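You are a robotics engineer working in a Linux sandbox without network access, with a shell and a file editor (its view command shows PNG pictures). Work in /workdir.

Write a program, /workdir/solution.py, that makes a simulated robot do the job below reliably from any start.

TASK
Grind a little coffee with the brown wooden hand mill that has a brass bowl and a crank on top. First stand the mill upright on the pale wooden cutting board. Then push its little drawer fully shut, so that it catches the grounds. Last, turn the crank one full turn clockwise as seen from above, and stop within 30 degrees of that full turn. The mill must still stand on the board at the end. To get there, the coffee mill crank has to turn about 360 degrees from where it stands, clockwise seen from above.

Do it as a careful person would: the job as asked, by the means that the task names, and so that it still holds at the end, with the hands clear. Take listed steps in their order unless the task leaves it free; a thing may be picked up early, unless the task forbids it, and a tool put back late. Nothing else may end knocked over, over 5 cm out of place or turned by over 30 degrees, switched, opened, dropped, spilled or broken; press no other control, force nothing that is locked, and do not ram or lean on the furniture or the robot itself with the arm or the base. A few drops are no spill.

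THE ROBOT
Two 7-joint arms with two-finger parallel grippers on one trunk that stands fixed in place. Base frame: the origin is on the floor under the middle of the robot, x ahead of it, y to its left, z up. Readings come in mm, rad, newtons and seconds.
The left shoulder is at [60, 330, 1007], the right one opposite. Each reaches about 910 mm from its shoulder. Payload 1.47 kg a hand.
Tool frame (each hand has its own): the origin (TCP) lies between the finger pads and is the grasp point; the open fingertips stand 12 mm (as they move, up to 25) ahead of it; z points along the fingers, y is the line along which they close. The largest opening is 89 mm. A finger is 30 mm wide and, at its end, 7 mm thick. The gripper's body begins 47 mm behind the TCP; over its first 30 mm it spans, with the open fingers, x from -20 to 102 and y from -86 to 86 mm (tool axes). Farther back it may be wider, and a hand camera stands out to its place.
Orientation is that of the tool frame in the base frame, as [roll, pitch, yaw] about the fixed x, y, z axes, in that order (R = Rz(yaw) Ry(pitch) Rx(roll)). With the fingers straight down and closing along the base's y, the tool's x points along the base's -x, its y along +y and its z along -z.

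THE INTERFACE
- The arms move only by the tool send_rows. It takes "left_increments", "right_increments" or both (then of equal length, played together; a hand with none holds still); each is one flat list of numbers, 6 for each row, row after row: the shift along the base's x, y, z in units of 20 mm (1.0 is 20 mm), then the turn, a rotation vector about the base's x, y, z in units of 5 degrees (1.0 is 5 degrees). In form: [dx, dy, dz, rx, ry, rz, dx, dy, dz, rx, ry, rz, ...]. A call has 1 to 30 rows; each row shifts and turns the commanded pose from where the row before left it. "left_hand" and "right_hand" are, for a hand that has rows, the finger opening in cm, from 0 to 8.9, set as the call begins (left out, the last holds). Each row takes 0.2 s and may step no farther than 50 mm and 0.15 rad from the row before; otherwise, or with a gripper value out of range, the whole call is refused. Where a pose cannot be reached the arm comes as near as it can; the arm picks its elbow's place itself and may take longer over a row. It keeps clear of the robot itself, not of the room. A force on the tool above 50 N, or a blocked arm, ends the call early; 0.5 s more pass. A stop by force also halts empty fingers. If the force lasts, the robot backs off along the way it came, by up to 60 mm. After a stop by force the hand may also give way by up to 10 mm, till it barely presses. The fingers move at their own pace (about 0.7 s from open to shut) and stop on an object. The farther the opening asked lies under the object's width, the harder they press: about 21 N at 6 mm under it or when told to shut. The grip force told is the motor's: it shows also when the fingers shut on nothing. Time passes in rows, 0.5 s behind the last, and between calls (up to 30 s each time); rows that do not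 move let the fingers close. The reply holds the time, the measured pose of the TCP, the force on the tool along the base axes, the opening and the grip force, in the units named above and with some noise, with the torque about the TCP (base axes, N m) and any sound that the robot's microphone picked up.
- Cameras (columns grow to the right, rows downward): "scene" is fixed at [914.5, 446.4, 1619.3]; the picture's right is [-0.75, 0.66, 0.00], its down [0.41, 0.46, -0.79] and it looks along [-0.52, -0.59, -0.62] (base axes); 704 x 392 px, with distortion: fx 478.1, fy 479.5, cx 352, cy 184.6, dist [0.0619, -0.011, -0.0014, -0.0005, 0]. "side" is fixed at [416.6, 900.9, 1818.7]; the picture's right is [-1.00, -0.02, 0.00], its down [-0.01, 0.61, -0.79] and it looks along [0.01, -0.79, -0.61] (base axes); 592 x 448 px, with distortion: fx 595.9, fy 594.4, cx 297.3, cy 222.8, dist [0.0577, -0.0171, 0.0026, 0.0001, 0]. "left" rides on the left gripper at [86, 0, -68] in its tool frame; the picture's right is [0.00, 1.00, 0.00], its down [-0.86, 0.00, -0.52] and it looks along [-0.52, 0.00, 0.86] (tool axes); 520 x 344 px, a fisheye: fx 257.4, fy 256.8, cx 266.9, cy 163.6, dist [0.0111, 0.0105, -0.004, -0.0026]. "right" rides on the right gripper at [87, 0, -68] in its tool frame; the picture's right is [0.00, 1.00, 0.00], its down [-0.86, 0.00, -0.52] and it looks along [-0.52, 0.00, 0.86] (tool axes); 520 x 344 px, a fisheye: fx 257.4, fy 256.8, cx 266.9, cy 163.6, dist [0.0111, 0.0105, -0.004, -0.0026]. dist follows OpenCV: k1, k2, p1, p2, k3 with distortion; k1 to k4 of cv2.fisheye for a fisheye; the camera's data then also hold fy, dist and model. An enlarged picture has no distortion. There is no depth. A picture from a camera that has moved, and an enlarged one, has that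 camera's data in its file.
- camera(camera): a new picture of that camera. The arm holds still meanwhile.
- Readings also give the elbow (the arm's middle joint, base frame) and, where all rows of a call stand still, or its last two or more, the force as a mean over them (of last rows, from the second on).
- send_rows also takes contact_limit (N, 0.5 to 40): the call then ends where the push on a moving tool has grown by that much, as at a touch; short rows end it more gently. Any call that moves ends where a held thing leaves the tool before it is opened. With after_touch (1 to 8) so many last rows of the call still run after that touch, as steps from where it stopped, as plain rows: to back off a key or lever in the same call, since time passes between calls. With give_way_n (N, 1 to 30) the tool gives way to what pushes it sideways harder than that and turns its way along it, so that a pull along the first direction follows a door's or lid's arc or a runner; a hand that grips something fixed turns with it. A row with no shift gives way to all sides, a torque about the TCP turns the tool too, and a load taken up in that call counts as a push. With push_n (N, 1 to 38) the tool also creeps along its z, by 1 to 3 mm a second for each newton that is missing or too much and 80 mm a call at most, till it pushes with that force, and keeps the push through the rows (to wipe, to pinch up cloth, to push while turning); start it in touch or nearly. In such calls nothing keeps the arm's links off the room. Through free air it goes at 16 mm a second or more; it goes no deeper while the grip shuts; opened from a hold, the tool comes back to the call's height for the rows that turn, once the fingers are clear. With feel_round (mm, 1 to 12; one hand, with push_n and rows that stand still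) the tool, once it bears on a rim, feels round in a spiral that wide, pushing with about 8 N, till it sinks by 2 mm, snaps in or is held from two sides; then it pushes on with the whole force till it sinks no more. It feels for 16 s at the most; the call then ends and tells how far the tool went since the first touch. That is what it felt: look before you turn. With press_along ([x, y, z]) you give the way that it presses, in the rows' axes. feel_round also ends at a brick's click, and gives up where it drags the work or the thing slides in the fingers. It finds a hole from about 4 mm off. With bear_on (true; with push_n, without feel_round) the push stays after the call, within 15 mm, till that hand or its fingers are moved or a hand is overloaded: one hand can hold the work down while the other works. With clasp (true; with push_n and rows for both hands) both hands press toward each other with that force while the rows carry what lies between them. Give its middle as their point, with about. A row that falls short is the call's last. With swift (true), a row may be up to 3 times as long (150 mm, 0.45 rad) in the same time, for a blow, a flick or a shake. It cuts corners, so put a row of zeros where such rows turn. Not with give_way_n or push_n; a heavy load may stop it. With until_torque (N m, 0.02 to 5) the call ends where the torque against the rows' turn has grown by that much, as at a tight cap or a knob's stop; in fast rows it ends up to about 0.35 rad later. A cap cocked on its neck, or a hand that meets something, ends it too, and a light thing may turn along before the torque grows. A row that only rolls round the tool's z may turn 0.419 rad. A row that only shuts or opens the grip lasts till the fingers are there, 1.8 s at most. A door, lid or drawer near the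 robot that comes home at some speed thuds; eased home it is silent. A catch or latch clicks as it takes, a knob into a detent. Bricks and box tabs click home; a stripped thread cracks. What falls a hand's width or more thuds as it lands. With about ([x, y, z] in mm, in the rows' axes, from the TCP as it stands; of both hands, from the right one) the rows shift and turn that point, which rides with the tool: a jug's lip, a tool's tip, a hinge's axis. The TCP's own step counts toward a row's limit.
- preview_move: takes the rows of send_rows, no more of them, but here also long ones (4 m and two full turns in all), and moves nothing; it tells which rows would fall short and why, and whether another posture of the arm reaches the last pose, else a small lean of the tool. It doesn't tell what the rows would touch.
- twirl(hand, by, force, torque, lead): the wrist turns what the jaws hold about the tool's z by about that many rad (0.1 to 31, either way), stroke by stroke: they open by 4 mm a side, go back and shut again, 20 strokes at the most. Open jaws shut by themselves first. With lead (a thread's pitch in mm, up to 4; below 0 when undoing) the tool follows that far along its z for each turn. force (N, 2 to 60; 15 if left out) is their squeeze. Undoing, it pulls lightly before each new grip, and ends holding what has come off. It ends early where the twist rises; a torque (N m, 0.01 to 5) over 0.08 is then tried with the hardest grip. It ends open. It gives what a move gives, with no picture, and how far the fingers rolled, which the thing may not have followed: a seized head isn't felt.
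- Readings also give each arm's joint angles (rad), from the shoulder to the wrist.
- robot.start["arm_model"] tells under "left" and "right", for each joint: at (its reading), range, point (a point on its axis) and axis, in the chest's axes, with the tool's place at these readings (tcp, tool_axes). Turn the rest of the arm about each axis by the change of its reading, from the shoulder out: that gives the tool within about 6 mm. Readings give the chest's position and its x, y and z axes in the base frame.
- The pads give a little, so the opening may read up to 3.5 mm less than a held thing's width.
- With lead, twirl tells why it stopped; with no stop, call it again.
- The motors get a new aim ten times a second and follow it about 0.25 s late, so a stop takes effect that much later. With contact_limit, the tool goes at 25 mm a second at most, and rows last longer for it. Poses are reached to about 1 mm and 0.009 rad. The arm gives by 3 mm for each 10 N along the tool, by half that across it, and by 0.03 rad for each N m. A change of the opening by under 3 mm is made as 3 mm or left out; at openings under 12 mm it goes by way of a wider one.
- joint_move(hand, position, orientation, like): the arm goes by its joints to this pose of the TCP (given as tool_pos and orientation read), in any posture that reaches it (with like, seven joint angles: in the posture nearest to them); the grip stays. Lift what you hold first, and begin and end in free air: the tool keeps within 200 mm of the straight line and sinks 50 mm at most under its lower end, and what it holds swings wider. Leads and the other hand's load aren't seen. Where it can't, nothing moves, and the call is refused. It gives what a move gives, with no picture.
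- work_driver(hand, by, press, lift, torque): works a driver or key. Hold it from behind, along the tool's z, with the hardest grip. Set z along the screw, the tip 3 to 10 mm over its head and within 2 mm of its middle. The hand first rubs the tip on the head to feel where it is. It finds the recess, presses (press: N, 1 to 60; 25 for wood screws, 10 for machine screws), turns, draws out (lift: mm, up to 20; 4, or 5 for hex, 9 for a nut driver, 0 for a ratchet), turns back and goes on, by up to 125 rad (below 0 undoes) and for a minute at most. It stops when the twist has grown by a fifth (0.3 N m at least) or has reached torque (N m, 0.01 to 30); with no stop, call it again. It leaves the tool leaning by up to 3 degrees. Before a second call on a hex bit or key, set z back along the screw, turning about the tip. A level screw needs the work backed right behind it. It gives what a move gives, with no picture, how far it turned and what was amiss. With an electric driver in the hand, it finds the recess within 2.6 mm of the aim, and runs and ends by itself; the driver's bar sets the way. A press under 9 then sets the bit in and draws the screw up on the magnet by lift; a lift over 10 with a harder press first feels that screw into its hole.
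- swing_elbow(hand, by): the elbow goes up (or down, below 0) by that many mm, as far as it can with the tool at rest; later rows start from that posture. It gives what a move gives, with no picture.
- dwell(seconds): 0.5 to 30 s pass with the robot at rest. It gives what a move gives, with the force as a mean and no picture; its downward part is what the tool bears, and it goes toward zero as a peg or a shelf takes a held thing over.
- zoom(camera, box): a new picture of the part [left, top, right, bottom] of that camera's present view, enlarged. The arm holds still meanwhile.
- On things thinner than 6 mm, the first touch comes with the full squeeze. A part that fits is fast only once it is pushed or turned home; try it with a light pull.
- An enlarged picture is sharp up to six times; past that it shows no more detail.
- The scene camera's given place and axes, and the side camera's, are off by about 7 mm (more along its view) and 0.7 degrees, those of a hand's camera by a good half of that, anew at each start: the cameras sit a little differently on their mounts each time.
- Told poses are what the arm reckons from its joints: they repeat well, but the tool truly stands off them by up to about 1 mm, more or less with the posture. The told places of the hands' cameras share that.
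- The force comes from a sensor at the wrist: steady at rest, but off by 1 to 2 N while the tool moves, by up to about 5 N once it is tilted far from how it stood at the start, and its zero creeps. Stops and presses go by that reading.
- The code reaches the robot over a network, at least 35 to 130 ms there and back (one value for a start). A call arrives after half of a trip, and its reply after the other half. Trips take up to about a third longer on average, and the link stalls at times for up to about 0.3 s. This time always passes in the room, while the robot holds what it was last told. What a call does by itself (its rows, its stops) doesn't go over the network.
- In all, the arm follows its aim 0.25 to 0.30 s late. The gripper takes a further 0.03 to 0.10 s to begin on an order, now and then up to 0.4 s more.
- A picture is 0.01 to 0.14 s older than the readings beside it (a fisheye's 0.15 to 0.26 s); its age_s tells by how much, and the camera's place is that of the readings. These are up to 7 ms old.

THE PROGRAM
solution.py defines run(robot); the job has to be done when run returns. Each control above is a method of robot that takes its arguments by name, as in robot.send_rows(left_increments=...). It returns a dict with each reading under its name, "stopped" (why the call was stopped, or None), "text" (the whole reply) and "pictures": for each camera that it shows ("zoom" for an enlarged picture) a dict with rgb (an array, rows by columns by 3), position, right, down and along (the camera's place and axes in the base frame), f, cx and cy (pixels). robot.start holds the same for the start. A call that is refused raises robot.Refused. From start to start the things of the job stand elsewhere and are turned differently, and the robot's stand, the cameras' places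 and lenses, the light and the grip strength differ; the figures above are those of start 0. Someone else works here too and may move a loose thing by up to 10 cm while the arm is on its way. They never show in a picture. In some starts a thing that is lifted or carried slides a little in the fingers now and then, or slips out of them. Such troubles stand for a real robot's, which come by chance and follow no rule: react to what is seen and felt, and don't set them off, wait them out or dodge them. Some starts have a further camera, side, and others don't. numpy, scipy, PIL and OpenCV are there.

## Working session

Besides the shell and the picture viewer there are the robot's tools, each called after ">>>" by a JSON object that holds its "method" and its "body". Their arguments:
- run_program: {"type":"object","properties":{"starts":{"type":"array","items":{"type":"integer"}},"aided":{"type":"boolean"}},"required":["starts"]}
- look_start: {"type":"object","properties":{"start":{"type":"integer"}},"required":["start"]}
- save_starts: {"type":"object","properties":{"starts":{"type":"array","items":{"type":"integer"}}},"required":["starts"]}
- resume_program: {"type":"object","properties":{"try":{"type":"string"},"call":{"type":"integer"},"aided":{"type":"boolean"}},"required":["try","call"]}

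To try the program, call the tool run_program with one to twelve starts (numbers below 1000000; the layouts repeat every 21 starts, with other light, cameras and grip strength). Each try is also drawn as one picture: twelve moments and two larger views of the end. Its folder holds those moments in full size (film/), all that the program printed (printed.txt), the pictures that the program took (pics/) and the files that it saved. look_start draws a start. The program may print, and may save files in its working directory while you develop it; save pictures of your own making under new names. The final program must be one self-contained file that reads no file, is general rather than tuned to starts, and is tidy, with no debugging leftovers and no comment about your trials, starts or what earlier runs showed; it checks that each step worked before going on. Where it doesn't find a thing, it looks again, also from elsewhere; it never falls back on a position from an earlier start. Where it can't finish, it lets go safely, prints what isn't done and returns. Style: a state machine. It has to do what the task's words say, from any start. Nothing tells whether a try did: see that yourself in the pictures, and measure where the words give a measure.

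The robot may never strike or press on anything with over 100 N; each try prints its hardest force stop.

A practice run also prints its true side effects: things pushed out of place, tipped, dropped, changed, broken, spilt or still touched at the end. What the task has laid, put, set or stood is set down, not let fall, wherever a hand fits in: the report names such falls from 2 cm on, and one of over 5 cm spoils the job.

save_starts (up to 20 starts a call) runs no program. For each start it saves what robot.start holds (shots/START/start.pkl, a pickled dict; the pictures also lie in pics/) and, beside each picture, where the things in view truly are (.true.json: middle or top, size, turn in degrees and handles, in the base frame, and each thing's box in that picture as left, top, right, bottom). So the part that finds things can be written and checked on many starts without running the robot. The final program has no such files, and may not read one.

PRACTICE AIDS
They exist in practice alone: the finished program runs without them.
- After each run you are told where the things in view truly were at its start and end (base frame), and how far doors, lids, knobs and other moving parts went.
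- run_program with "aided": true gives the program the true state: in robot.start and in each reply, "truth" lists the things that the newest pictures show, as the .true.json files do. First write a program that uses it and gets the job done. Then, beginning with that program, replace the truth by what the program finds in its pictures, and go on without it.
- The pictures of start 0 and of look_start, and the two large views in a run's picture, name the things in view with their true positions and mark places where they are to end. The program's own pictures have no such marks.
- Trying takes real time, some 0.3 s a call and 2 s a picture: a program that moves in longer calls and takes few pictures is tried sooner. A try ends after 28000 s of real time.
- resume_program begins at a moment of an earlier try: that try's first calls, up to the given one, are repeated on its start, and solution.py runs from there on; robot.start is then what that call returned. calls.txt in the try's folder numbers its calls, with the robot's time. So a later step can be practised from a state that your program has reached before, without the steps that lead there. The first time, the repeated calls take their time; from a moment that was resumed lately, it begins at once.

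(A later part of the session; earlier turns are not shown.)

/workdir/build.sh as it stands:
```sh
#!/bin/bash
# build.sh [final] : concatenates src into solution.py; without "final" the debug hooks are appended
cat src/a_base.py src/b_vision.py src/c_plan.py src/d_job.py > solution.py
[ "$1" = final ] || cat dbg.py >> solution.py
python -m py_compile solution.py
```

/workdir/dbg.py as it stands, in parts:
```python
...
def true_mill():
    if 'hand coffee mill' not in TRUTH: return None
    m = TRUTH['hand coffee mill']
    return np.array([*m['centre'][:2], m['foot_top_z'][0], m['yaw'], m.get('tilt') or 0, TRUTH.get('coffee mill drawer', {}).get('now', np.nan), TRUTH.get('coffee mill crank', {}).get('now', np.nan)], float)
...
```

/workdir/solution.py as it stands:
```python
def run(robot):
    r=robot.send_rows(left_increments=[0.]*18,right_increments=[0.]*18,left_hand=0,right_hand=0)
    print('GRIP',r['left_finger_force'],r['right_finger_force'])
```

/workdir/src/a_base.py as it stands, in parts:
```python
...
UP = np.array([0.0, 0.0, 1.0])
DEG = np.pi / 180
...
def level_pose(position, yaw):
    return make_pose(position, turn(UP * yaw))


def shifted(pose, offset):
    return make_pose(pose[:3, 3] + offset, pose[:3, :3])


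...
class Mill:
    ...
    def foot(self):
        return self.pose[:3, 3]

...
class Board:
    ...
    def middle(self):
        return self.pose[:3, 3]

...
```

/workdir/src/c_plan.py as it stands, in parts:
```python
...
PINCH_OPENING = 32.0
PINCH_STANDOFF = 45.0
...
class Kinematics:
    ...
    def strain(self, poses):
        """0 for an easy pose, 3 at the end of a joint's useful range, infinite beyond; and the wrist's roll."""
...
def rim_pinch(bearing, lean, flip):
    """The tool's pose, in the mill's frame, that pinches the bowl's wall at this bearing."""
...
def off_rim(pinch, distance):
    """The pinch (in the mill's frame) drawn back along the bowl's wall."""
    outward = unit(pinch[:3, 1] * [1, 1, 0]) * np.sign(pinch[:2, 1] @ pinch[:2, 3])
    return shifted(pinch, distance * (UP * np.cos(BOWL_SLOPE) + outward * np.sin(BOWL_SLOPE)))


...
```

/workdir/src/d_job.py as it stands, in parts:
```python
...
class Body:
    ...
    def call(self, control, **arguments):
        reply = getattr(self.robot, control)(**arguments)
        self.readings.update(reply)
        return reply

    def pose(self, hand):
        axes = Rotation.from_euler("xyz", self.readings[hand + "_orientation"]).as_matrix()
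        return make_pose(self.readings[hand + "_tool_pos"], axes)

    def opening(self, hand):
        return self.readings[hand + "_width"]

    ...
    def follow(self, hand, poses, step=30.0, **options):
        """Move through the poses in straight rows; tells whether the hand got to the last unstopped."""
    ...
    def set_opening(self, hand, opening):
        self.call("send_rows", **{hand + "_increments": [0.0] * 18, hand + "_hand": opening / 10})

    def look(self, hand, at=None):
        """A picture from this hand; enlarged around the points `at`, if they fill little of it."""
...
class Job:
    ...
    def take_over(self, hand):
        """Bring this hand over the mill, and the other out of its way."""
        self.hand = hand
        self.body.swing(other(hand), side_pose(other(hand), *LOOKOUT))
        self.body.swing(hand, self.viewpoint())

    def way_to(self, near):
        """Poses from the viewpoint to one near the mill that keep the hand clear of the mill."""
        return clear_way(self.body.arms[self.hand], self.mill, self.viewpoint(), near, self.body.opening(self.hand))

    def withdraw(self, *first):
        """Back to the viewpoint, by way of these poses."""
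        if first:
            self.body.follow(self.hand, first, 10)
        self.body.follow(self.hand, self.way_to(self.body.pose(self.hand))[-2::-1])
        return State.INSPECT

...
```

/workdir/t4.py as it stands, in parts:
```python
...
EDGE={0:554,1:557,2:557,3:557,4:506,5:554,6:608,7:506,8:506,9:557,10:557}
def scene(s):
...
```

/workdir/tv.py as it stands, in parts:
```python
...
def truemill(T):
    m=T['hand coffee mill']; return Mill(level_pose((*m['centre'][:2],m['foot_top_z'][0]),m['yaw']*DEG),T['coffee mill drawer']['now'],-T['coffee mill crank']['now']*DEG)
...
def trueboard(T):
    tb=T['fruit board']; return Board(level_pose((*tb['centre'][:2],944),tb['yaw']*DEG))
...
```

```bash
cd /workdir && python - <<'E'
import json
j=json.load(open('shots/0/pics/'+sorted(f for f in __import__('os').listdir('shots/0/pics') if f.endswith('true.json'))[0]))
print(json.dumps(j)[:2500])
E
cat last.sh; cat sl.py; ls runs; sed -n 1,200p runs/009_start1/log.txt | cut -c1-230 | tail -n +75 | head -70
```

```text
{"time_s": 0.0, "things": [{"name": "hand coffee mill", "centre": [615.0, 68.0, 1009.0], "size": [120.0, 120.0, 149.0], "yaw": -165.0, "tilt": 0, "foot_top_z": [935.0, 1084.0], "box": [172, 185, 256, 292]}, {"name": "fruit board", "centre": [684.0, -175.0, 939.0], "size": [130.0, 200.0, 9.0], "yaw": -13.0, "tilt": 0, "foot_top_z": [935.0, 944.0], "box": [83, 203, 148, 253]}, {"name": "coffee mill drawer", "centre": [600.0, 126.0, 964.0], "handles": [[584.0, 186.0, 970.0]], "moves": "slides", "axis": [-0.26, 0.97, 0.0], "now": 50.0, "shut_open": [0.0, 70.0], "box": [238, 191, 285, 246]}, {"name": "coffee mill crank", "centre": [552.0, 51.0, 1119.0], "handles": [[540.0, 48.0, 1127.0]], "moves": "turns", "axis": [0.0, 0.0, -1.0], "pivot": [615.0, 68.0, 1095.0], "now":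 0.0, "shut_open": [0.0, 360.0], "box": [168, 250, 211, 290]}]}
#!/bin/bash
# usage: last.sh [start] -> dir of the newest run
ls -d runs/*_start${1:-*} | tail -1
# sl.py run idx... : montage of looks with true wireframe
from tv import *
V=looks(sys.argv[1]); I=[int(i) for i in sys.argv[2:]]
mont([draw(V[i],[wire(V[i],truemill(V[i].truth))] if V[i].truth else [],2) for i in I],'v/a.png',min(3,len(I)),600,500,[f'{i} {V[i].state} {V[i].hand}' for i in I])
003_start0
003_start1
004_start0
005_start7
006_start7
007_start0
007_start1
007_start10
007_start2
007_start3
007_start4
007_start5
007_start6
007_start7
007_start8
007_start9
008_start7
009_start0
009_start1
009_start7
010_start0
010_start112
010_start133
010_start28
010_start49
010_start7
010_start70
010_start91
  #52 send_ right n=12 t=156 p [ 521.1 -221.6 1244.9] F [0.  0.  0.1] w 0.0 q [ 0.4 -0.5 -0.1  2.  -0.1  0.9  0.1]  
INSPECT right turned -4
 look21 mill [ 688.1 -183.3  935.2  -31.     0.    51.2   -4.4] err [ 5.1 -0.3 -8.8  0.   0.   1.2 -4.4] [0.55] 
 look21 board (array([ 683.4, -183.1]), 149) err [ 1.4  0.9 -0. ] [0.87] same
DECIDE right turned -4
SHUT_DRAWER right turned -4
  #54 send_ right n=3 t=159 p [ 521.6 -221.9 1244.5] F [ 0.3 -0.4 -0.6] w 0.0 q [ 0.4 -0.5 -0.1  2.  -0.1  0.9  0.1]  
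  #55 send_ right n=12 t=173 p [ 594.6 -328.8  980.3] F [ 0.   0.2 -1.2] w 0.0 q [ 0.5  0.1 -0.7  2.   0.8  1.  -0.9]  
 look22 mill [ 657.2 -195.9  935.   -31.9    0.    16.7   -4.4] err [-25.8 -12.9  -9.   -0.9   0.  -33.3  -4.4] [0.41, 0.39, 0.52] 
  #57 send_ right n=11 t=179 p [ 490.2 -233.9 1245.5] F [ 0.1 -0.3  0.3] w 0.0 q [ 0.4 -0.6 -0.1  2.1 -0.1  1.   0.1]  
INSPECT right turned -4
 look23 mill [ 691.  -180.2  935.2  -30.7    0.    55.3   -0. ] err [ 8.   2.8 -8.8  0.3  0.   5.3 -0. ] [0.36, 0.52] 
 look23 board (array([ 683.4, -183.1]), 149) err [ 1.4  0.9 -0. ] [0.9] same
DECIDE right turned 0
SHUT_DRAWER right turned 0
INSPECT right turned 0
  #59 joint right n=0 t=184 p [ 525.  -220.  1245.1] F [ 0.2 -0.1 -0.4] w 0.0 q [ 0.2 -0.4  0.   2.  -0.   0.9  0. ]  
 look24 mill [ 688.9 -180.8  935.1  -30.8    0.    54.1    0.6] err [ 5.9  2.2 -8.9  0.2  0.   4.1  0.6] [0.55] 
 look24 board (array([ 683.4, -183.1]), 149) err [ 1.4  0.9 -0. ] [0.87] same
DECIDE right turned 1
SHUT_DRAWER right turned 1
  #61 send_ right n=3 t=187 p [ 525.8 -219.8 1244.9] F [0.  0.  0.3] w 0.0 q [ 0.2 -0.4  0.   2.  -0.   0.9  0. ]  
  #62 send_ right n=12 t=200 p [ 594.2 -329.   980.7] F [ 0.2  0.4 -1.9] w 0.0 q [ 0.3  0.1 -0.5  2.   0.8  1.  -0.9]  
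 look25 mill None err None [0.43, 0.38, 0.49, 0.41] [ 683. -183.  944.  -31.    0.   50.    0.]
  #64 send_ right n=12 t=208 p [ 522.8 -220.6 1245.6] F [ 0.5  0.  -0.1] w 0.0 q [ 0.2 -0.4  0.   2.   0.   0.9 -0. ]  
INSPECT right turned 1
 look26 mill [ 689.2 -180.   935.2  -30.8    0.    54.     0.6] err [ 6.2  3.  -8.8  0.2  0.   4.   0.6] [0.56] 
 look26 board (array([ 683.4, -183.1]), 149) err [ 1.4  0.9 -0. ] [0.94] same
DECIDE right turned 1
SHUT_DRAWER right turned 1
  #66 send_ right n=3 t=211 p [ 522.8 -220.3 1245.2] F [ 0.4 -0.2  0. ] w 0.0 q [ 0.2 -0.4  0.   2.   0.   0.9 -0. ]  
  #67 send_ right n=12 t=225 p [ 594.8 -329.5  979.7] F [-0.1  0.4 -1.5] w 0.0 q [ 0.3  0.1 -0.5  2.   0.8  1.  -0.9]  
 look27 mill [ 656.5 -195.9  934.9  -31.7    0.    16.6    0.6] err [-26.5 -12.9  -9.1  -0.7   0.  -33.4   0.6] [0.33, 0.42, 0.5] 
  #69 send_ right n=11 t=231 p [ 490.5 -232.8 1245.1] F [ 0.1 -0.4  0. ] w 0.0 q [ 0.3 -0.6 -0.   2.1 -0.   1.   0. ]  
INSPECT right turned 1
 look28 mill [ 688.8 -182.6  935.2  -31.3    0.    52.3   -2.9] err [ 5.8  0.4 -8.8 -0.3  0.   2.3 -2.9] [0.36, 0.59] 
 look28 board (array([ 681.5, -186.4]), 148) err [-0.5 -2.4 -1.4] [0.9] NEW
DECIDE right turned -3
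SHUT_DRAWER right turned -3
INSPECT right turned -3
  #71 joint right n=0 t=235 p [ 523.3 -221.1 1244.5] F [ 0.5  0.  -0.3] w 0.0 q [ 0.2 -0.4  0.   2.  -0.   0.9  0. ]  
 look29 mill [ 684.2 -183.8  943.9  -31.5    0.    49.    -1.3] err [ 1.2 -0.8 -0.1 -0.5  0.  -1.  -1.3] [0.69] 
 look29 board (array([ 681.5, -186.4]), 148) err [-0.5 -2.4 -1.4] [0.85] same
DECIDE right turned -1
SHUT_DRAWER right turned -1
  #73 send_ right n=3 t=238 p [ 523.3 -221.5 1245.5] F [ 0.1 -0.1  0. ] w 0.0 q [ 0.2 -0.4  0.   2.  -0.   0.9  0. ]  
  #74 send_ right n=11 t=251 p [ 590.4 -327.2  988.8] F [-0.2  0.  -1.5] w 0.0 q [ 0.3  0.1 -0.5  2.   0.8  1.  -0.8]  
 look30 mill [ 684.3 -182.3  943.7  -31.5    0.    49.2   -1.3] err [ 1.3  0.7 -0.3 -0.5  0.  -0.8 -1.3] [0.8, 0.34] 
  #76 send_ right n=17 t=258 p [ 621.7 -274.4  989. ] F [-0.9 -2.  -0.9] w 0.0 q [ 0.4  0.1 -0.5  2.   0.8  0.9 -0.8]  
  #77 send_ right n=8 t=260 p [ 627.2 -265.3  989.4] F [-1.9 -2.5 -0.4] w 0.0 q [ 0.4  0.1 -0.5  1.9  0.8  0.9 -0.7]  
  #78 send_ right n=5 t=262 p [ 605.9 -299.7  988.9] F [ 0.5  0.1 -1.5] w 0.0 q [ 0.3  0.1 -0.5  2.   0.8  0.9 -0.8]  
 look31 mill [ 692.3 -172.2  943.9  -32.5    0.    10.    -1.3] err [-17.7 -31.2  -0.1  -0.5   0.  -36.4  -1.2] [0.68, 0.39] 
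  #80 send_ right n=11 t=267 p [ 527.1 -214.2 1244.5] F [ 0.3 -0.3  0. ] w 0.0 q [ 0.3 -0.4 -0.1  2.  -0.   0.9  0. ]  
INSPECT right turned -1
 look32 mill [ 711.8 -140.2  943.9  -31.2    0.    46.3   -1.6] err [ 1.8  0.8 -0.1  0.8  0.  -0.1 -1.5] [0.39, 0.63] 
 look32 board (array([ 685.5, -180.8]), 148) err [ 1.5  0.2 -0.5] [0.89] NEW
DECIDE right turned -1
REACH right turned -1
 plan right cost 1.8 bearing -150 lean 10 goal [ 685. -181.  944.] yaw -32
  #82 joint right n=0 t=274 p [ 549.  -187.5 1245.2] F [ 0.1  0.2 -0.1] w 0.0 q [ 0.3 -0.3  0.   1.9 -0.   0.9  0. ]  
 look33 mill [ 710.2 -140.   943.8  -31.2    0.    45.7   -0.8] err [ 0.2  1.  -0.2  0.8  0.  -0.7 -0.7] [0.7] 
  #84 send_ right n=3 t=278 p [ 548.8 -187.6 1245.1] F [-0.1  0.3 -0.2] w 32.0 q [ 0.3 -0.3 -0.   1.9  0.   0.9 -0. ]  
  #85 send_ right n=14 t=285 p [ 649.8 -138.5 1130. ] F [-0.6 -0.2  0.7] w 32.0 q [ 0.4  0.4  0.   1.1 -0.3  1.5 -1.1]  
 look34 mill [ 710.7 -142.   944.   -31.5    0.    44.3    1.7] err [ 0.7 -1.   0.   0.5  0.  -2.1  1.8] [0.75] 
  #87 send_ right n=13 t=290 p [ 663.1 -139.5 1087.6] F [ 0.1 -0.4  1. ] w 32.0 q [ 0.4  0.4  0.   1.2 -0.3  1.4 -1.1]  
 look35 mill [ 710.6 -142.1  944.   -31.5    0.    43.    -4.5] err [ 0.6 -1.1  0.   0.5  0.  -3.4 -4.4] [0.76] 
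LIFT right turned -4
  #89 dwell [0.0, -0.5, -0.4] [-0.6, -0.5, 1.2]
  #90 send_ right n=3 t=294 p [ 663.2 -139.  1087.9] F [2.2 0.8 1.5] w 8.5 q [ 0.4  0.4  0.   1.2 -0.3  1.4 -1.1]  
  #91 send_ right n=5 t=296 p [ 662.6 -139.  1102.5] F [-0.5 -0.8 -7.8] w 8.5 q [ 0.4  0.4  0.   1.1 -0.3  1.4 -1.1]  
```

View /workdir/start0/pics/000_scene.png

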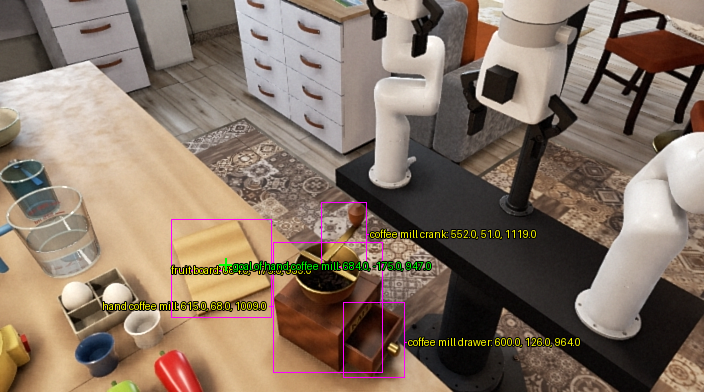

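```bash
cd /workdir && cat runs/009_start1/log.txt | cut -c1-200 | tail -n +145 | grep -v "board\|DECIDE" | head -70; grep -n "SHUT_DRAWER" -A12 runs/009_start7/log.txt | cut -c1-200 | tail -30; cat runs/009_start1/printed.txt | tail -20
```

```text
  #92 dwell [0.1, -0.3, -0.5] [-0.4, -0.6, -7.7]
CARRY right turned -4
 look36 held True [ 710.4 -143.2  959.8  -33.6    0.9   43.1   -2.7] err [ 1.4 -0.2  1.8  0.4  0.9 -3.4 -2.7] 0.76 slid [1.8 1.1 0. ] [-0.3  1.3  2.4]
  #95 send_ right n=17 t=302 p [ 640.5 -177.9 1098.7] F [ 0.1  0.  -7.7] w 8.5 q [ 0.3  0.3  0.   1.4 -0.3  1.3 -1.2]  
CARRY right turned -4
 look38 held True [ 686.2 -181.6  954.9  -31.5    0.4   43.5   -6. ] err [ 0.2 -0.6  0.9  0.5 -0.6 -3.  -6. ] 0.76 slid [1.5 1.4 0.4] [-0.2  1.   2.2]
SET_DOWN right turned -4
  #98 send_ right n=2 t=303 p [ 639.4 -178.8 1094.2] F [ 0.  -0.2 -7.3] w 8.5 q [ 0.3  0.3  0.   1.4 -0.3  1.3 -1.2]  
  #99 send_ right n=24 t=306 p [ 639.3 -178.5 1087.9] F [ 0.4  0.8 -4.2] w 8.5 q [ 0.3  0.3  0.   1.4 -0.3  1.3 -1.2] stopped in row 11 (right hand): the force on the tool changed by as much as was as
  follow False, rest [  0.1  -0.3 -17.2] [ 0.1  0.2 -0.1]
LET_GO right turned -4
  #100 send_ right n=3 t=307 p [ 639.3 -178.5 1087.9] F [-0.5 -0.2  0.3] w 32.0 q [ 0.3  0.3  0.   1.4 -0.3  1.3 -1.2]  
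  #101 send_ right n=5 t=310 p [ 626.6 -179.  1130.4] F [-0.2 -0.5  0.2] w 32.0 q [ 0.3  0.2  0.   1.3 -0.3  1.4 -1.2]  
  #102 send_ right n=14 t=313 p [ 521.2 -219.9 1245.4] F [ 0.4  0.2 -0.3] w 32.0 q [ 0.2 -0.5  0.1  2.   0.   0.9 -0. ]  
INSPECT right turned -4
 look40 mill [ 686.1 -179.3  944.   -31.8    0.    45.3   -0.9] err [ 1.1  1.7 -0.   0.2  0.  -1.2 -0.9] [0.69] 
SHUT_DRAWER right turned -1
  #104 send_ right n=3 t=316 p [ 521.5 -220.2 1245.7] F [-0.2 -0.2 -0.2] w 0.0 q [ 0.2 -0.5  0.   2.   0.   0.9 -0. ]  
  #105 send_ right n=11 t=329 p [ 593.4 -319.1  989.6] F [ 0.2  0.4 -1.6] w 0.0 q [ 0.3  0.1 -0.4  2.   0.7  0.9 -0.8]  
 look41 mill [ 685.8 -179.9  943.6  -32.     0.    45.4   -0.9] err [ 0.8  1.1 -0.4 -0.   0.  -1.1 -0.9] [0.77, 0.35] 
  #107 send_ right n=16 t=335 p [ 623.7 -269.8  988.3] F [-1.1 -2.2 -2. ] w 0.0 q [ 0.3  0.1 -0.4  2.   0.8  0.9 -0.7]  
  #108 send_ right n=7 t=337 p [ 628.  -260.9  989.5] F [-1.3 -2.3 -1.7] w 0.0 q [ 0.3  0.1 -0.4  1.9  0.8  0.9 -0.7]  
  #109 send_ right n=5 t=339 p [ 606.1 -296.9  988.7] F [ 0.1  0.2 -1.4] w 0.0 q [ 0.3  0.1 -0.4  2.   0.8  0.9 -0.8]  
 look42 mill [ 694.5 -167.6  943.8  -33.1    0.    10.6   -0.9] err [-15.5 -26.6  -0.2  -1.1   0.  -32.2  -0.8] [0.69, 0.37] 
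  #111 send_ right n=11 t=344 p [ 530.7 -209.1 1244.7] F [ 0.4  0.  -0.1] w 0.0 q [ 0.3 -0.4 -0.   2.  -0.   0.9  0. ]  
INSPECT right turned -1
 look43 mill [ 711.1 -141.   943.9  -32.4    0.    42.8   -1.5] err [ 1.1 -0.  -0.1 -0.4  0.   0.  -1.4] [0.36, 0.63] 
REACH right turned -1
 plan right cost 1.9 bearing -150 lean 10 goal [ 685. -181.  944.] yaw -32
  #113 joint right n=0 t=348 p [ 548.5 -188.6 1244.9] F [ 0.  -0.2 -0.5] w 0.0 q [ 0.3 -0.3  0.   1.9  0.   0.9 -0. ]  
 look44 mill [ 710.9 -140.5  943.8  -32.3    0.    41.9   -1.2] err [ 0.9  0.5 -0.2 -0.3  0.  -0.9 -1.1] [0.76] 
  #115 send_ right n=3 t=351 p [ 548.3 -188.9 1244.6] F [ 0.  -0.1 -0.3] w 32.0 q [ 0.3 -0.3  0.   1.9  0.   0.9 -0. ]  
  #116 send_ right n=14 t=358 p [ 650.7 -136.4 1131.8] F [-0.2 -0.2  0.4] w 32.0 q [ 0.4  0.4  0.   1.1 -0.3  1.5 -1.1]  
 look45 mill [ 711.2 -142.   943.7  -32.1    0.    40.7    1.7] err [ 1.2 -1.  -0.3 -0.1  0.  -2.1  1.8] [0.76] 
  #118 send_ right n=13 t=363 p [ 663.  -138.3 1086.8] F [-0.5 -0.3  0.8] w 32.0 q [ 0.4  0.4  0.   1.2 -0.3  1.3 -1.1]  
 look46 mill [ 710.7 -141.2  943.4  -32.1    0.    38.2    0.7] err [ 0.7 -0.2 -0.6 -0.1  0.  -4.6  0.8] [0.76] 
LIFT right turned 1
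  #120 dwell [-0.2, -0.6, -0.8] [-0.4, 0.1, 0.7]
  #121 send_ right n=3 t=367 p [ 663.3 -138.1 1087.1] F [1.9 0.5 1.9] w 8.5 q [ 0.4  0.4  0.   1.2 -0.3  1.3 -1.1]  
  #122 send_ right n=6 t=369 p [ 662.3 -139.1 1101.7] F [-0.3 -0.5 -7.5] w 8.5 q [ 0.4  0.4  0.   1.2 -0.3  1.4 -1.1]  
  #123 dwell [-0.3, -0.7, -0.8] [0.0, -0.5, -7.6]
CARRY right turned 1
 look47 held True [ 710.1 -144.1  959.2  -33.8    0.7   38.4    0.4] err [ 1.1 -1.1  1.2  0.2  0.7 -4.5  0.5] 0.8 slid [ 1.1  1.5 -0.7] [-0.1  0.7  1.5]
  #126 send_ right n=17 t=375 p [ 639.2 -178.  1098.3] F [-0.1  0.  -7.7] w 8.5 q [ 0.3  0.3  0.   1.4 -0.3  1.3 -1.1]  
CARRY right turned 1
 look49 held True [ 685.4 -181.5  955.8  -31.3    0.4   39.1   -0.1] err [ 0.4 -0.5  0.8 -0.3  0.4 -3.8  0. ] 0.75 slid [ 1.7  1.7 -0.7] [-0.   0.8  1.3]
SET_DOWN right turned 1
  #129 send_ right n=2 t=377 p [ 640.3 -177.1 1094.2] F [ 0.  -0.5 -7.7] w 8.5 q [ 0.3  0.3  0.   1.4 -0.3  1.3 -1.1]  
  #130 send_ right n=25 t=380 p [ 640.5 -177.  1087.2] F [ 0.1  0.5 -3.5] w 8.5 q [ 0.3  0.3  0.   1.4 -0.3  1.3 -1.1] stopped in row 12 (right hand): the force on the tool changed by as much as was a
  follow False, rest [ -0.2  -0.1 -17.4] [-0.1  0.1 -0. ]
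LET_GO right turned 1
  #131 send_ right n=3 t=382 p [ 640.7 -177.9 1085.9] F [-0.2 -0.3  0.7] w 32.0 q [ 0.3  0.3  0.   1.4 -0.3  1.3 -1.1]  
  #132 send_ right n=5 t=384 p [ 628.4 -177.9 1130. ] F [ 0.1 -0.5  0.5] w 32.0 q [ 0.3  0.2  0.   1.3 -0.3  1.4 -1.2]  
  #133 send_ right n=14 t=388 p [ 520.7 -219.6 1243.6] F [ 0.2 -0.2 -0.3] w 32.0 q [ 0.2 -0.5  0.   2.   0.   0.9 -0. ]  
INSPECT right turned 1
 look51 mill [ 686.3 -180.3  943.9  -31.3    0.    42.    -0.7] err [ 0.3 -0.3 -0.1 -0.3  0.  -0.9 -0.6] [0.68] 
  #135 send_ right n=2 t=390 p [ 521.  -219.9 1245.8] F [-0.1 -0.4 -0.3] w 32.0 q [ 0.2 -0.5  0.1  2.   0.   0.9 -0. ]  
49:SHUT_DRAWER left turned 0
50-  #34 send_ left n=3 t=80 p [ 444.6   12.3 1244.2] F [-1.   0.4 -1.3] w 0.0 q [ 0.5 -0.4  0.1  1.9  0.1  0.9 -0.1]  
51-  #35 send_ left n=11 t=93 p [405.8 -67.4 990. ] F [-1.1  0.9 -0.9] w 0.0 q [ 0.3 -0.1  0.6  2.2 -0.7  0.7  0.5]  
52- look14 mill [574.2 -97.8 943.6 -99.7   0.   47.7  -0.8] err [-2.8 -2.8 -0.4 -1.7  0.  -2.3 -0.8] [0.66, 0.38] 
53-  #37 send_ left n=18 t=100 p [465.5 -73.9 988.4] F [-2.8  1.9 -1.2] w 0.0 q [ 0.3  0.1  0.6  2.1 -0.8  0.7  0.5]  
54-  #38 send_ left n=8 t=102 p [476.4 -75.8 989.3] F [-2.6  0.7 -1. ] w 0.0 q [ 0.3  0.1  0.6  2.1 -0.8  0.6  0.5]  
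55-  #39 send_ left n=5 t=104 p [435.4 -68.2 989.2] F [-0.7  0.4 -1.1] w 0.0 q [ 0.3 -0.   0.6  2.2 -0.7  0.6  0.4]  
56- look15 mill [578.  -95.6 943.7 -97.8   0.    1.7  -0.8] err [ 0.  -0.6 -0.3 -0.8  0.   1.7 -0.8] [0.67, 0.44] 
57-  #41 send_ left n=10 t=109 p [ 446.6   12.3 1245.3] F [-0.9  0.  -1.4] w 0.0 q [ 0.4 -0.4  0.2  1.9  0.1  0.9 -0.1]  
58-INSPECT left turned 0
59- look16 mill [577.3 -95.4 943.7 -97.3   0.    3.6  -0.5] err [-0.7 -0.4 -0.3 -0.3  0.   3.6 -0.5] [0.81] 
60- look16 board (array([575.7, -95.6]), 83) err [-0.3 -0.6 -0.3] [0.97] same
61-DECIDE left turned 0
Stopped: too many tries at SHUT_DRAWER. Not done: shutting the drawer, turning the crank once.
SU RE err4 RE err8 RE LI CA CA CA SE err19 SH nomill err21 SH err22 err23 SH err24 SH nomill err26 SH err27 err28 boardmoved SH SH err31 boardmoved RE LI CA CA SE SH err42 RE err46 LI CA CA SE | overhang -4.3 calls 135
```

```bash
cd /workdir
cat > t6.py <<'E'
from t4 import *
for s in range(21):
    st,m,b,W=scene(s) if s in EDGE else (None,)*4
    T={}
    for f in glob.glob(f'shots/{s}/pics/*.true.json'):
        for t in json.load(open(f))['things']: T[t['name']]=t
    m=truemill(T); b=trueboard(T)
    L,R=np.array([60,330]),np.array([60,-330])
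    print(s,'mill',m.foot[:2],round(m.yaw/DEG),'dL',round(np.linalg.norm(m.foot[:2]-L)),'dR',round(np.linalg.norm(m.foot[:2]-R)),'| board',b.middle[:2],round(b.yaw/DEG),'dL',round(np.linalg.norm(b.middle[:2]-L)),'dR',round(np.linalg.norm(b.middle[:2]-R)))
E
sed -i 's/^    vs=\[View(st\[.pictures.\]\[h\],tool=tool(st,h)) for h in HANDS\]/    vs=[View(st["pictures"][h],tool(st,h)) for h in HANDS]/' t4.py; python t6.py; cat exp4.py | head -60
```

```text
0 mill [615.  68.] -165 dL 614 dR 683 | board [ 684. -175.] -13 dL 803 dR 643
1 mill [662.  12.] 2 dL 681 dR 692 | board [ 682. -184.] 149 dL 807 dR 639
2 mill [659.   4.] -122 dL 682 dR 686 | board [ 731. -205.] 4 dL 858 dR 683
3 mill [708.  94.] -93 dL 690 dR 774 | board [ 639. -110.] -169 dL 727 dR 619
4 mill [620. 249.] -107 dL 566 dR 806 | board [603. -14.] 74 dL 643 dR 628
5 mill [662. 220.] 27 dL 612 dR 815 | board [ 702. -139.] 172 dL 795 dR 670
6 mill [780. 215.] -50 dL 729 dR 903 | board [710. -33.] 18 dL 744 dR 715
7 mill [613. 176.] -87 dL 574 dR 750 | board [576. -95.] -97 dL 668 dR 567
8 mill [707. 188.] -7 dL 662 dR 829 | board [ 647. -141.] -82 dL 753 dR 617
9 mill [626.  29.] -164 dL 641 dR 670 | board [ 664. -227.] 172 dL 822 dR 613
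10 mill [711. 196.] -54 dL 665 dR 837 | board [ 653. -129.] 7 dL 750 dR 626
11 mill [613. 212.] -52 dL 565 dR 774 | board [ 642. -133.] -168 dL 744 dR 614
12 mill [683. 305.] -159 dL 624 dR 890 | board [679. -65.] -164 dL 734 dR 673
13 mill [707. -24.] -94 dL 738 dR 716 | board [ 600. -226.] -1 dL 775 dR 550
14 mill [639.  30.] 98 dL 652 dR 682 | board [ 592. -231.] -13 dL 773 dR 541
15 mill [672.  77.] 27 dL 662 dR 735 | board [ 708. -179.] 172 dL 824 dR 665
16 mill [681.  29.] -121 dL 690 dR 717 | board [ 644. -206.] 108 dL 793 dR 597
17 mill [651.  93.] -11 dL 637 dR 727 | board [ 645. -180.] 57 dL 776 dR 604
18 mill [712. 132.] 41 dL 681 dR 799 | board [ 709. -136.] 9 dL 799 dR 677
19 mill [615. 141.] -98 dL 586 dR 728 | board [ 627. -110.] -58 dL 718 dR 608
20 mill [652.  17.] -20 dL 670 dR 686 | board [ 693. -221.] -80 dL 839 dR 642
def run(robot):
    b=R(robot); o,M=millframe(b); D={'start':{k:v for k,v in robot.start.items()},'views':[]}
    def keep(h,z,tag): D['views'].append(dict(h=h,pic=z,tag=tag,pose=b.pose(h),truth=dict(b.truth)))
    for h,y in (('right',-190),('left',190)):
        goto(b,h,np.array([520,y,1290.]),tilted(0,40,180))
    for h in ('left','right'):
        keep(h,b.upd(robot.camera(camera=h))['pictures'][h],'over')
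    keep('right',b.zoomat('right',b.truth['fruit board']['centre'],170),'board')
    keep('left',b.zoomat('left',o+[0,0,100],170),'mill')
    pickle.dump(D,open('d.pkl','wb'))
```

```bash
cd /workdir && cat > exp6.py <<'E'
def tm():
    t = true_mill(); return Mill(level_pose(t[:3], t[3] * DEG), t[5], -t[6] * DEG)
def run(robot):
    job = Job(robot); b = job.body; h = 'left'; job.hand = h
    job.mill = Mill(level_pose((613, 176, 935), -87 * DEG), 50, 0)
    job.take_over(h); b.look(h); home = tm().pose
    for bearing, lean in ((180, 0), (180, 10), (180, 20), (150, 20), (180, 30), (150, 30), (180, 40)):
        b.look(h); job.mill = m = tm()
        opts = [rim_pinch(bearing * DEG, s * lean * DEG, f * DEG) for s in (1, -1) for f in (0, 180)]
        st = [b.arms[h].strain([m.pose @ p])[0][0] + (m.pose @ p)[0, 2] * -3 for p in opts]
        p = opts[int(np.argmin(st))]
        b.set_opening(h, PINCH_OPENING)
        so = off_rim(p, PINCH_STANDOFF)
        b.follow(h, job.way_to(m.pose @ so)[1:]); ok = b.follow(h, [m.pose @ p], 4, contact_limit=5)
        b.set_opening(h, 0); r = b.call('dwell', seconds=0.5); b.look(h); t0 = true_mill()
        P = b.pose(h)
        print(bearing, lean, ok, 'w', b.opening(h), r['left_finger_force'], 'F', r['left_wrist_force'], 'shut', t0 - [*m.foot, m.yaw / DEG, 0, 0, 0])
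        b.follow(h, [shifted(P, 40 * UP)], 3); out = []
        for wait in (0.5, 5, 15):
            r = b.call('dwell', seconds=wait); b.look(h); out.append((true_mill()[4], b.opening(h)))
        print('   tilt,width', np.array(out).ravel(), 'F', r['left_wrist_force'], 'M', r['left_moment'], true_mill())
        b.follow(h, [P], 2)
        b.look(h); print('   down', true_mill(), b.readings['left_wrist_force'])
        b.set_opening(h, PINCH_OPENING)
        job.withdraw(m.pose @ so)
E
./build.sh && cat exp6.py >> solution.py
```

```text
(no output)
```

>>> {"method": "run_program", "body": {"starts": [133], "aided": true}}

```text
start 133: the program ran to its end; ended at 349 s after 136 calls; force stops 0; side effects: none; picture: runs/011_start133/film.png
truly, at the start (base frame, mm): hand coffee mill middle [613.0, 176.0, 1009.0], turned -87.0 degrees; fruit board middle [576.0, -95.0, 939.0], turned -97.0 degrees; coffee mill drawer middle [553.0, 173.0, 964.0], slid to 50.0 (shut 0.0, open 70.0); coffee mill crank middle [617.0, 111.0, 1119.0], turned to -0.0 degrees (shut 0.0, open 360.0)
truly, at the end (base frame, mm): hand coffee mill middle [621.0, 176.0, 1009.0], turned -85.0 degrees; fruit board middle [576.0, -95.0, 939.0], turned -97.0 degrees; coffee mill drawer middle [560.0, 171.0, 964.0], slid to 50.5 (shut 0.0, open 70.0); coffee mill crank middle [630.0, 112.0, 1119.0], turned to -2.6 degrees (shut 0.0, open 360.0)
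truly, parts that move: coffee mill drawer slides from 0 (shut) to 70 (open) mm: 50 at the start, 50 to 50.5 on the way, 50.5 at the end; coffee mill crank turns from 0 (shut) to 360 (open) degrees: -0 at the start, -2.6 to -0 on the way, -2.6 at the end; dishcloth drawer slides from 0 (shut) to 377 (open) mm: 0 at the start, 0 to 0 on the way, 0 at the end; pepper roaster switch turns from -8 (shut) to 8 (open) degrees: -8 at the start, -8 to -8 on the way, -8 at the end
180 0 True w 7.6 23.2 F [0.1, -2.0, 2.0] shut [-1.  0.  0. -1.  1. 50.  0.]
   tilt,width [1.  7.6 1.  7.6 1.  7.6] F [0.0, 0.1, -8.4] M [0.38, 0.02, 0.0] [613. 176. 975. -88.   1.  50.   0.]
   down [613. 177. 935. -88.   1.  50.   0.] [-0.1, 0.0, -8.0]
180 10 True w 8.4 22.9 F [0.6, -2.2, 2.7] shut [ 0.   1.   0.  -1.   0.  50.  -0.1]
   tilt,width [3.  9.2 3.  9.2 3.  9.2] F [-0.4, 0.1, -8.1] M [0.36, -0.02, 0.01] [614.  181.  969.  -88.    3.   50.   -0.1]
   down [613.  179.  935.  -88.    0.   50.1  -0.1] [-0.1, 0.5, -5.9]
180 20 True w 8.8 22.8 F [0.2, -2.5, 2.4] shut [ 0.   1.   0.   0.   1.  50.1 -0.1]
   tilt,width [ 4. 10.  4. 10.  4. 10.] F [-0.3, 0.0, -8.3] M [0.36, 0.0, 0.01] [615.  184.  967.  -88.    4.   50.1  -0.1]
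   down [615.  181.  935.  -87.    2.   50.1  -0.1] [0.8, 0.0, -1.1]
150 20 True w 8.8 22.4 F [-2.2, -1.5, 0.4] shut [ 1.   0.   0.   1.   0.  50.1 -1.6]
   tilt,width [ 8. 10.  8. 10.  8. 10.] F [-0.4, 0.1, -8.6] M [0.29, -0.15, 0.01] [625.  188.  958.  -87.    8.   50.2  -1.5]
   down [618.  181.  935.  -87.    1.   50.3  -1.5] [1.2, -0.2, -3.0]
180 30 True w 9.6 22.9 F [-0.3, -2.2, 1.9] shut [-1.   1.   0.  -1.   0.  50.3 -1.8]
   tilt,width [0.  9.6 0.  9.6 0.  9.6] F [-0.6, -0.2, -8.3] M [0.42, -0.05, 0.04] [617.  181.  975.  -87.    0.   50.3  -1.8]
   down [618.  181.  935.  -87.    1.   50.3  -1.8] [-0.7, -0.3, -7.6]
150 30 True w 9.6 22.8 F [-2.9, -1.0, 0.5] shut [ 1.  -1.   0.   2.   0.  50.3 -2.3]
   tilt,width [ 5.  10.4  5.  10.4  5.  10.4] F [-0.3, -0.1, -8.3] M [0.36, -0.14, 0.01] [626.  185.  964.  -85.    5.   50.4  -2.2]
   down [622.  180.  935.  -84.    2.   50.4  -2.2] [2.4, 0.2, -1.3]
180 40 True w 10.0 22.6 F [-0.3, -1.8, 2.4] shut [-2.   0.   0.  -1.   1.  50.4 -2.2]
   tilt,width [3.  9.6 3.  9.6 3.  9.6] F [-0.6, -0.6, -8.5] M [0.45, -0.05, 0.05] [620.  179.  971.  -85.    3.   50.4  -2.2]
   down [620.  177.  935.  -85.    2.   50.5  -2.2] [-1.0, -0.6, -6.3]
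```

```bash
cd /workdir
cut -c1-210 runs/009_start0/log.txt | grep -v DECIDE | head -75; cat runs/010_start0/printed.txt runs/010_start133/printed.txt
```

```text
SURVEY left turned 0
  #1 joint left n=0 t=4 p [ 520.2  190.  1289.8] F [ 0.1 -0.2  0.2] w 88.9 q [ 0.4 -0.4 -0.   1.8 -0.3  1.1  0.5]  
  #2 joint right n=0 t=8 p [ 520.2 -190.1 1289.7] F [ 0.  -0.4  2.2] w 88.9 q [ 0.4 -0.4  0.   1.8 -0.3  1.1  0.4]  
 look1 board (array([ 685.6, -174.6]), 167) err [ 1.6  0.4 -0. ] [0.6] NEW
 look1 mill [ 615.4   68.4  934.7 -165.7    0.    53.2    0.5] err [ 0.4  0.4 -0.3 -0.7  0.   3.2  0.5] [0.58] 
REACH left turned 0
 plan left cost 4.8 bearing -165 lean -30 goal [ 686. -175.  944.] yaw -103
  #5 joint right n=0 t=29 p [ 400.  -430.3 1289.8] F [ 0.4 -1.8  2.1] w 88.9 q [-0.8 -0.6 -0.   2.   0.9  1.5 -1.3]  
  #6 joint left n=0 t=30 p [ 461.7  141.1 1244.8] F [ 0.  -0.2 -0.1] w 88.9 q [ 0.4 -0.6  0.   2.1  0.   0.9 -0. ]  
 look2 mill [ 612.7   67.7  934.8 -165.5    0.    50.2   -0.3] err [-2.3 -0.3 -0.2 -0.5  0.   0.2 -0.3] [0.63] 
  #8 send_ left n=3 t=34 p [ 461.9  141.1 1244.9] F [-0.1 -0.2  0. ] w 31.7 q [ 0.4 -0.6  0.   2.1  0.   0.9 -0. ]  
  #9 send_ left n=9 t=44 p [ 662.1  101.  1122.9] F [ 0.2 -0.4 -0.2] w 31.7 q [ 0.4  0.5 -0.3  1.1  0.7  1.5 -0.9]  
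 look3 mill [ 614.4   68.7  934.8 -165.3    0.    49.1   -0.4] err [-0.6  0.7 -0.2 -0.3  0.  -0.9 -0.4] [0.7] 
  #11 send_ left n=13 t=49 p [ 653.    95.9 1079.3] F [ 0.1 -0.2 -0.2] w 31.7 q [ 0.5  0.4 -0.4  1.3  0.7  1.4 -1. ]  
 look4 mill [ 614.7   68.9  934.7 -165.1    0.    48.6   -0.5] err [-0.3  0.9 -0.3 -0.1  0.  -1.4 -0.5] [0.61] 
LIFT left turned -1
  #13 dwell [0.1, -0.3, -0.2] [0.4, -2.0, 2.1]
  #14 send_ left n=3 t=54 p [ 652.6   94.5 1080.1] F [-1.6 -1.8  1. ] w 8.3 q [ 0.5  0.4 -0.4  1.3  0.7  1.4 -1. ]  
  #15 send_ left n=9 t=56 p [ 652.6   95.7 1104. ] F [ 0.3 -0.1 -7. ] w 8.3 q [ 0.5  0.4 -0.4  1.2  0.7  1.4 -0.9]  
  #16 dwell [0.4, -0.2, -6.4] [0.4, -1.9, 2.1]
CARRY left turned -1
 look5 held False [ 614.8   60.5  957.2 -163.9    2.2   49.4    5. ] err [-15.2  -2.5  22.2  -4.9 -10.8  -0.5   4.9] 0.48 slid [1.5 1.6 0.7] [-0.3  0.1 -0. ]
SET_DOWN left turned -1
  #18 send_ left n=30 t=59 p [ 653.2   96.1 1103.6] F [ 0.4 -0.5 -5.9] w 8.3 q [ 0.4  0.4 -0.4  1.2  0.7  1.4 -0.9] stopped in row 5 (left hand): the force on the tool changed by as much as was asked; the comma
  follow False, rest [ -0.4  -0.2 -31.5] [-0.1 -0.2  0.1]
LET_GO left turned -1
  #19 send_ left n=3 t=60 p [ 653.7   97.3 1105.6] F [2.1 1.8 0. ] w 32.8 q [ 0.4  0.4 -0.4  1.2  0.7  1.4 -1. ]  
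  #20 send_ left n=5 t=62 p [ 663.1  102.2 1146.5] F [-0.1 -0.4 -0.3] w 32.0 q [ 0.4  0.5 -0.4  1.   0.8  1.6 -0.9]  
  #21 send_ left n=9 t=65 p [ 459.5  142.6 1245.9] F [ 0.  -0.3  0.2] w 32.0 q [ 0.5 -0.6 -0.   2.1 -0.   0.9  0. ]  
INSPECT left turned -1
 look6 mill None err None [0.39, 0.34, 0.3, 0.27] [ 633.    61.   935.  -157.     0.    50.    -2.4]
SURVEY left turned -1
  #23 joint left n=0 t=72 p [ 519.8  190.4 1289.8] F [ 0.   0.3 -0.3] w 32.0 q [ 0.4 -0.4  0.   1.8 -0.3  1.1  0.4]  
  #24 send_ left n=3 t=73 p [ 519.9  189.9 1290.1] F [ 0.  -0.1 -0.1] w 88.9 q [ 0.4 -0.4  0.   1.8 -0.3  1.1  0.5]  
  #25 joint right n=0 t=76 p [ 520.5 -189.2 1289.6] F [ 0.  -0.9  2. ] w 88.9 q [ 0.4 -0.4  0.   1.8 -0.3  1.1  0.5]  
 look8 board (array([ 685.9, -174.5]), 167) err [ 1.9  0.5 -0.2] [0.6] NEW
 look8 mill [ 634.    60.5  934.8 -156.4    0.    55.3   -0.1] err [ 1.  -0.5 -0.2  0.6  0.   5.3  2.3] [0.57] 
REACH left turned -1
 plan left cost 4.7 bearing -165 lean -30 goal [ 686. -175.  944.] yaw -103
  #28 joint right n=0 t=94 p [ 399.2 -430.3 1290.4] F [ 0.9 -1.6  2.4] w 88.9 q [-0.8 -0.7 -0.   2.   0.9  1.5 -1.3]  
  #29 joint left n=0 t=96 p [ 479.8  133.1 1244.7] F [ 0.5  0.1 -0.2] w 88.9 q [ 0.4 -0.5 -0.   2.  -0.   0.9  0. ]  
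 look9 mill [ 632.3   61.8  934.8 -157.4    0.    50.3   -3.4] err [-0.7  0.8 -0.2 -0.4  0.   0.3 -1. ] [0.61] 
  #31 send_ left n=3 t=99 p [ 480.1  133.  1244.6] F [0.3 0.2 0. ] w 31.7 q [ 0.4 -0.5 -0.   2.  -0.   0.9  0. ]  
  #32 send_ left n=9 t=109 p [ 676.3  101.4 1123.7] F [-0.6  0.   0.1] w 31.7 q [ 0.4  0.5 -0.3  1.1  0.7  1.4 -0.8]  
 look10 mill [ 633.    62.2  934.8 -157.     0.    49.3   -3.2] err [-0.   1.2 -0.2  0.   0.  -0.7 -0.8] [0.7] 
  #34 send_ left n=13 t=114 p [ 667.4   94.9 1079.3] F [-0.1 -0.4 -0.1] w 31.7 q [ 0.4  0.4 -0.3  1.4  0.7  1.2 -0.8]  
 look11 mill [ 633.    61.6  934.6 -156.8    0.    48.6   -2.8] err [ 0.   0.6 -0.4  0.2  0.  -1.4 -0.4] [0.64] 
LIFT left turned -3
  #36 dwell [0.1, -0.4, 0.0] [0.5, -1.9, 2.1]
  #37 send_ left n=3 t=118 p [ 666.7   93.4 1080.4] F [-1.6 -2.   1.4] w 8.1 q [ 0.4  0.4 -0.3  1.4  0.7  1.2 -0.8]  
  #38 send_ left n=9 t=121 p [ 667.8   95.2 1104.7] F [ 0.4 -0.1 -6.2] w 8.3 q [ 0.4  0.4 -0.3  1.3  0.7  1.3 -0.8]  
  #39 dwell [1.4, 0.0, -4.4] [0.4, -2.1, 2.2]
CARRY left turned -3
 look12 held False [ 636.5   55.4  953.  -155.9    2.    47.9    0.4] err [-13.5  -4.6  18.   -4.9 -10.   -2.    2.6] 0.49 slid [1.2 0.6 1.1] [ 0.2  0.3 -0.3]
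SET_DOWN left turned -3
  #41 send_ left n=30 t=124 p [ 668.    96.  1102.6] F [ 0.   0.1 -5.9] w 8.3 q [ 0.4  0.4 -0.3  1.3  0.7  1.3 -0.8] stopped in row 7 (left hand): the force on the tool changed by as much as was asked; the comm
  follow False, rest [ -0.1  -0.8 -30. ] [-0.  -0.3  0.2]
LET_GO left turned -3
  #42 send_ left n=3 t=125 p [ 669.    97.1 1106.7] F [1.5 2.  0. ] w 32.8 q [ 0.4  0.4 -0.3  1.3  0.7  1.3 -0.8]  
  #43 send_ left n=5 t=127 p [ 676.9  103.  1146.8] F [-0.4 -0.1 -0.4] w 32.0 q [ 0.3  0.5 -0.3  1.   0.7  1.4 -0.7]  
  #44 send_ left n=9 t=130 p [ 477.9  135.6 1245.2] F [0.  0.2 0.4] w 32.0 q [ 0.4 -0.5  0.   2.   0.   0.9 -0. ]  
INSPECT left turned -3
 look13 mill None err None [0.35, 0.36, 0.35, 0.49] [ 656.    56.   935.  -151.     0.    49.9   -5. ]
SURVEY left turned -3
  #46 joint left n=0 t=137 p [ 519.5  190.2 1290.1] F [-0.2  0.2  0. ] w 32.0 q [ 0.4 -0.4  0.   1.8 -0.3  1.1  0.4]  
  #47 send_ left n=3 t=139 p [ 519.8  190.2 1290.5] F [-0.3  0.   0.2] w 88.9 q [ 0.4 -0.4  0.   1.8 -0.3  1.1  0.4]  
  #48 joint right n=0 t=142 p [ 519.8 -189.5 1290.6] F [-0.5 -0.9  2.5] w 88.9 q [ 0.4 -0.4  0.   1.7 -0.3  1.1  0.5]  
 look15 board (array([ 685.6, -174.4]), 167) err [ 1.6  0.6 -0.3] [0.62] NEW
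 look15 mill [ 657.    55.7  934.7 -150.5    0.    51.    -3.7] err [ 1.  -0.3 -0.3  0.5  0.   1.1  1.3] [0.59] 
REACH left turned -4
 plan left cost 4.6 bearing -165 lean -30 goal [ 686. -174.  944.] yaw -103
  #51 joint right n=0 t=160 p [ 399.5 -429.7 1290.1] F [ 0.5 -1.8  2. ] w 88.9 q [-0.8 -0.7 -0.   2.   0.9  1.5 -1.3]  
  #52 joint left n=0 t=161 p [ 502.1  126.5 1245.9] F [ 0.1 -0.1  0.1] w 88.9 q [ 0.4 -0.4  0.   2.   0.   0.9 -0. ]  
 look16 mill [ 653.4   56.3  934.8 -151.2    0.    50.2   -5.9] err [-2.6  0.3 -0.2 -0.2  0.   0.3 -0.9] [0.63] 
  #54 send_ left n=3 t=164 p [ 502.3  126.7 1245.5] F [0.1 0.2 0.3] w 32.0 q [ 0.4 -0.4  0.   1.9  0.   0.9 -0. ]  
GRIP 17.3 16.7
GRIP 16.9 18.9
```

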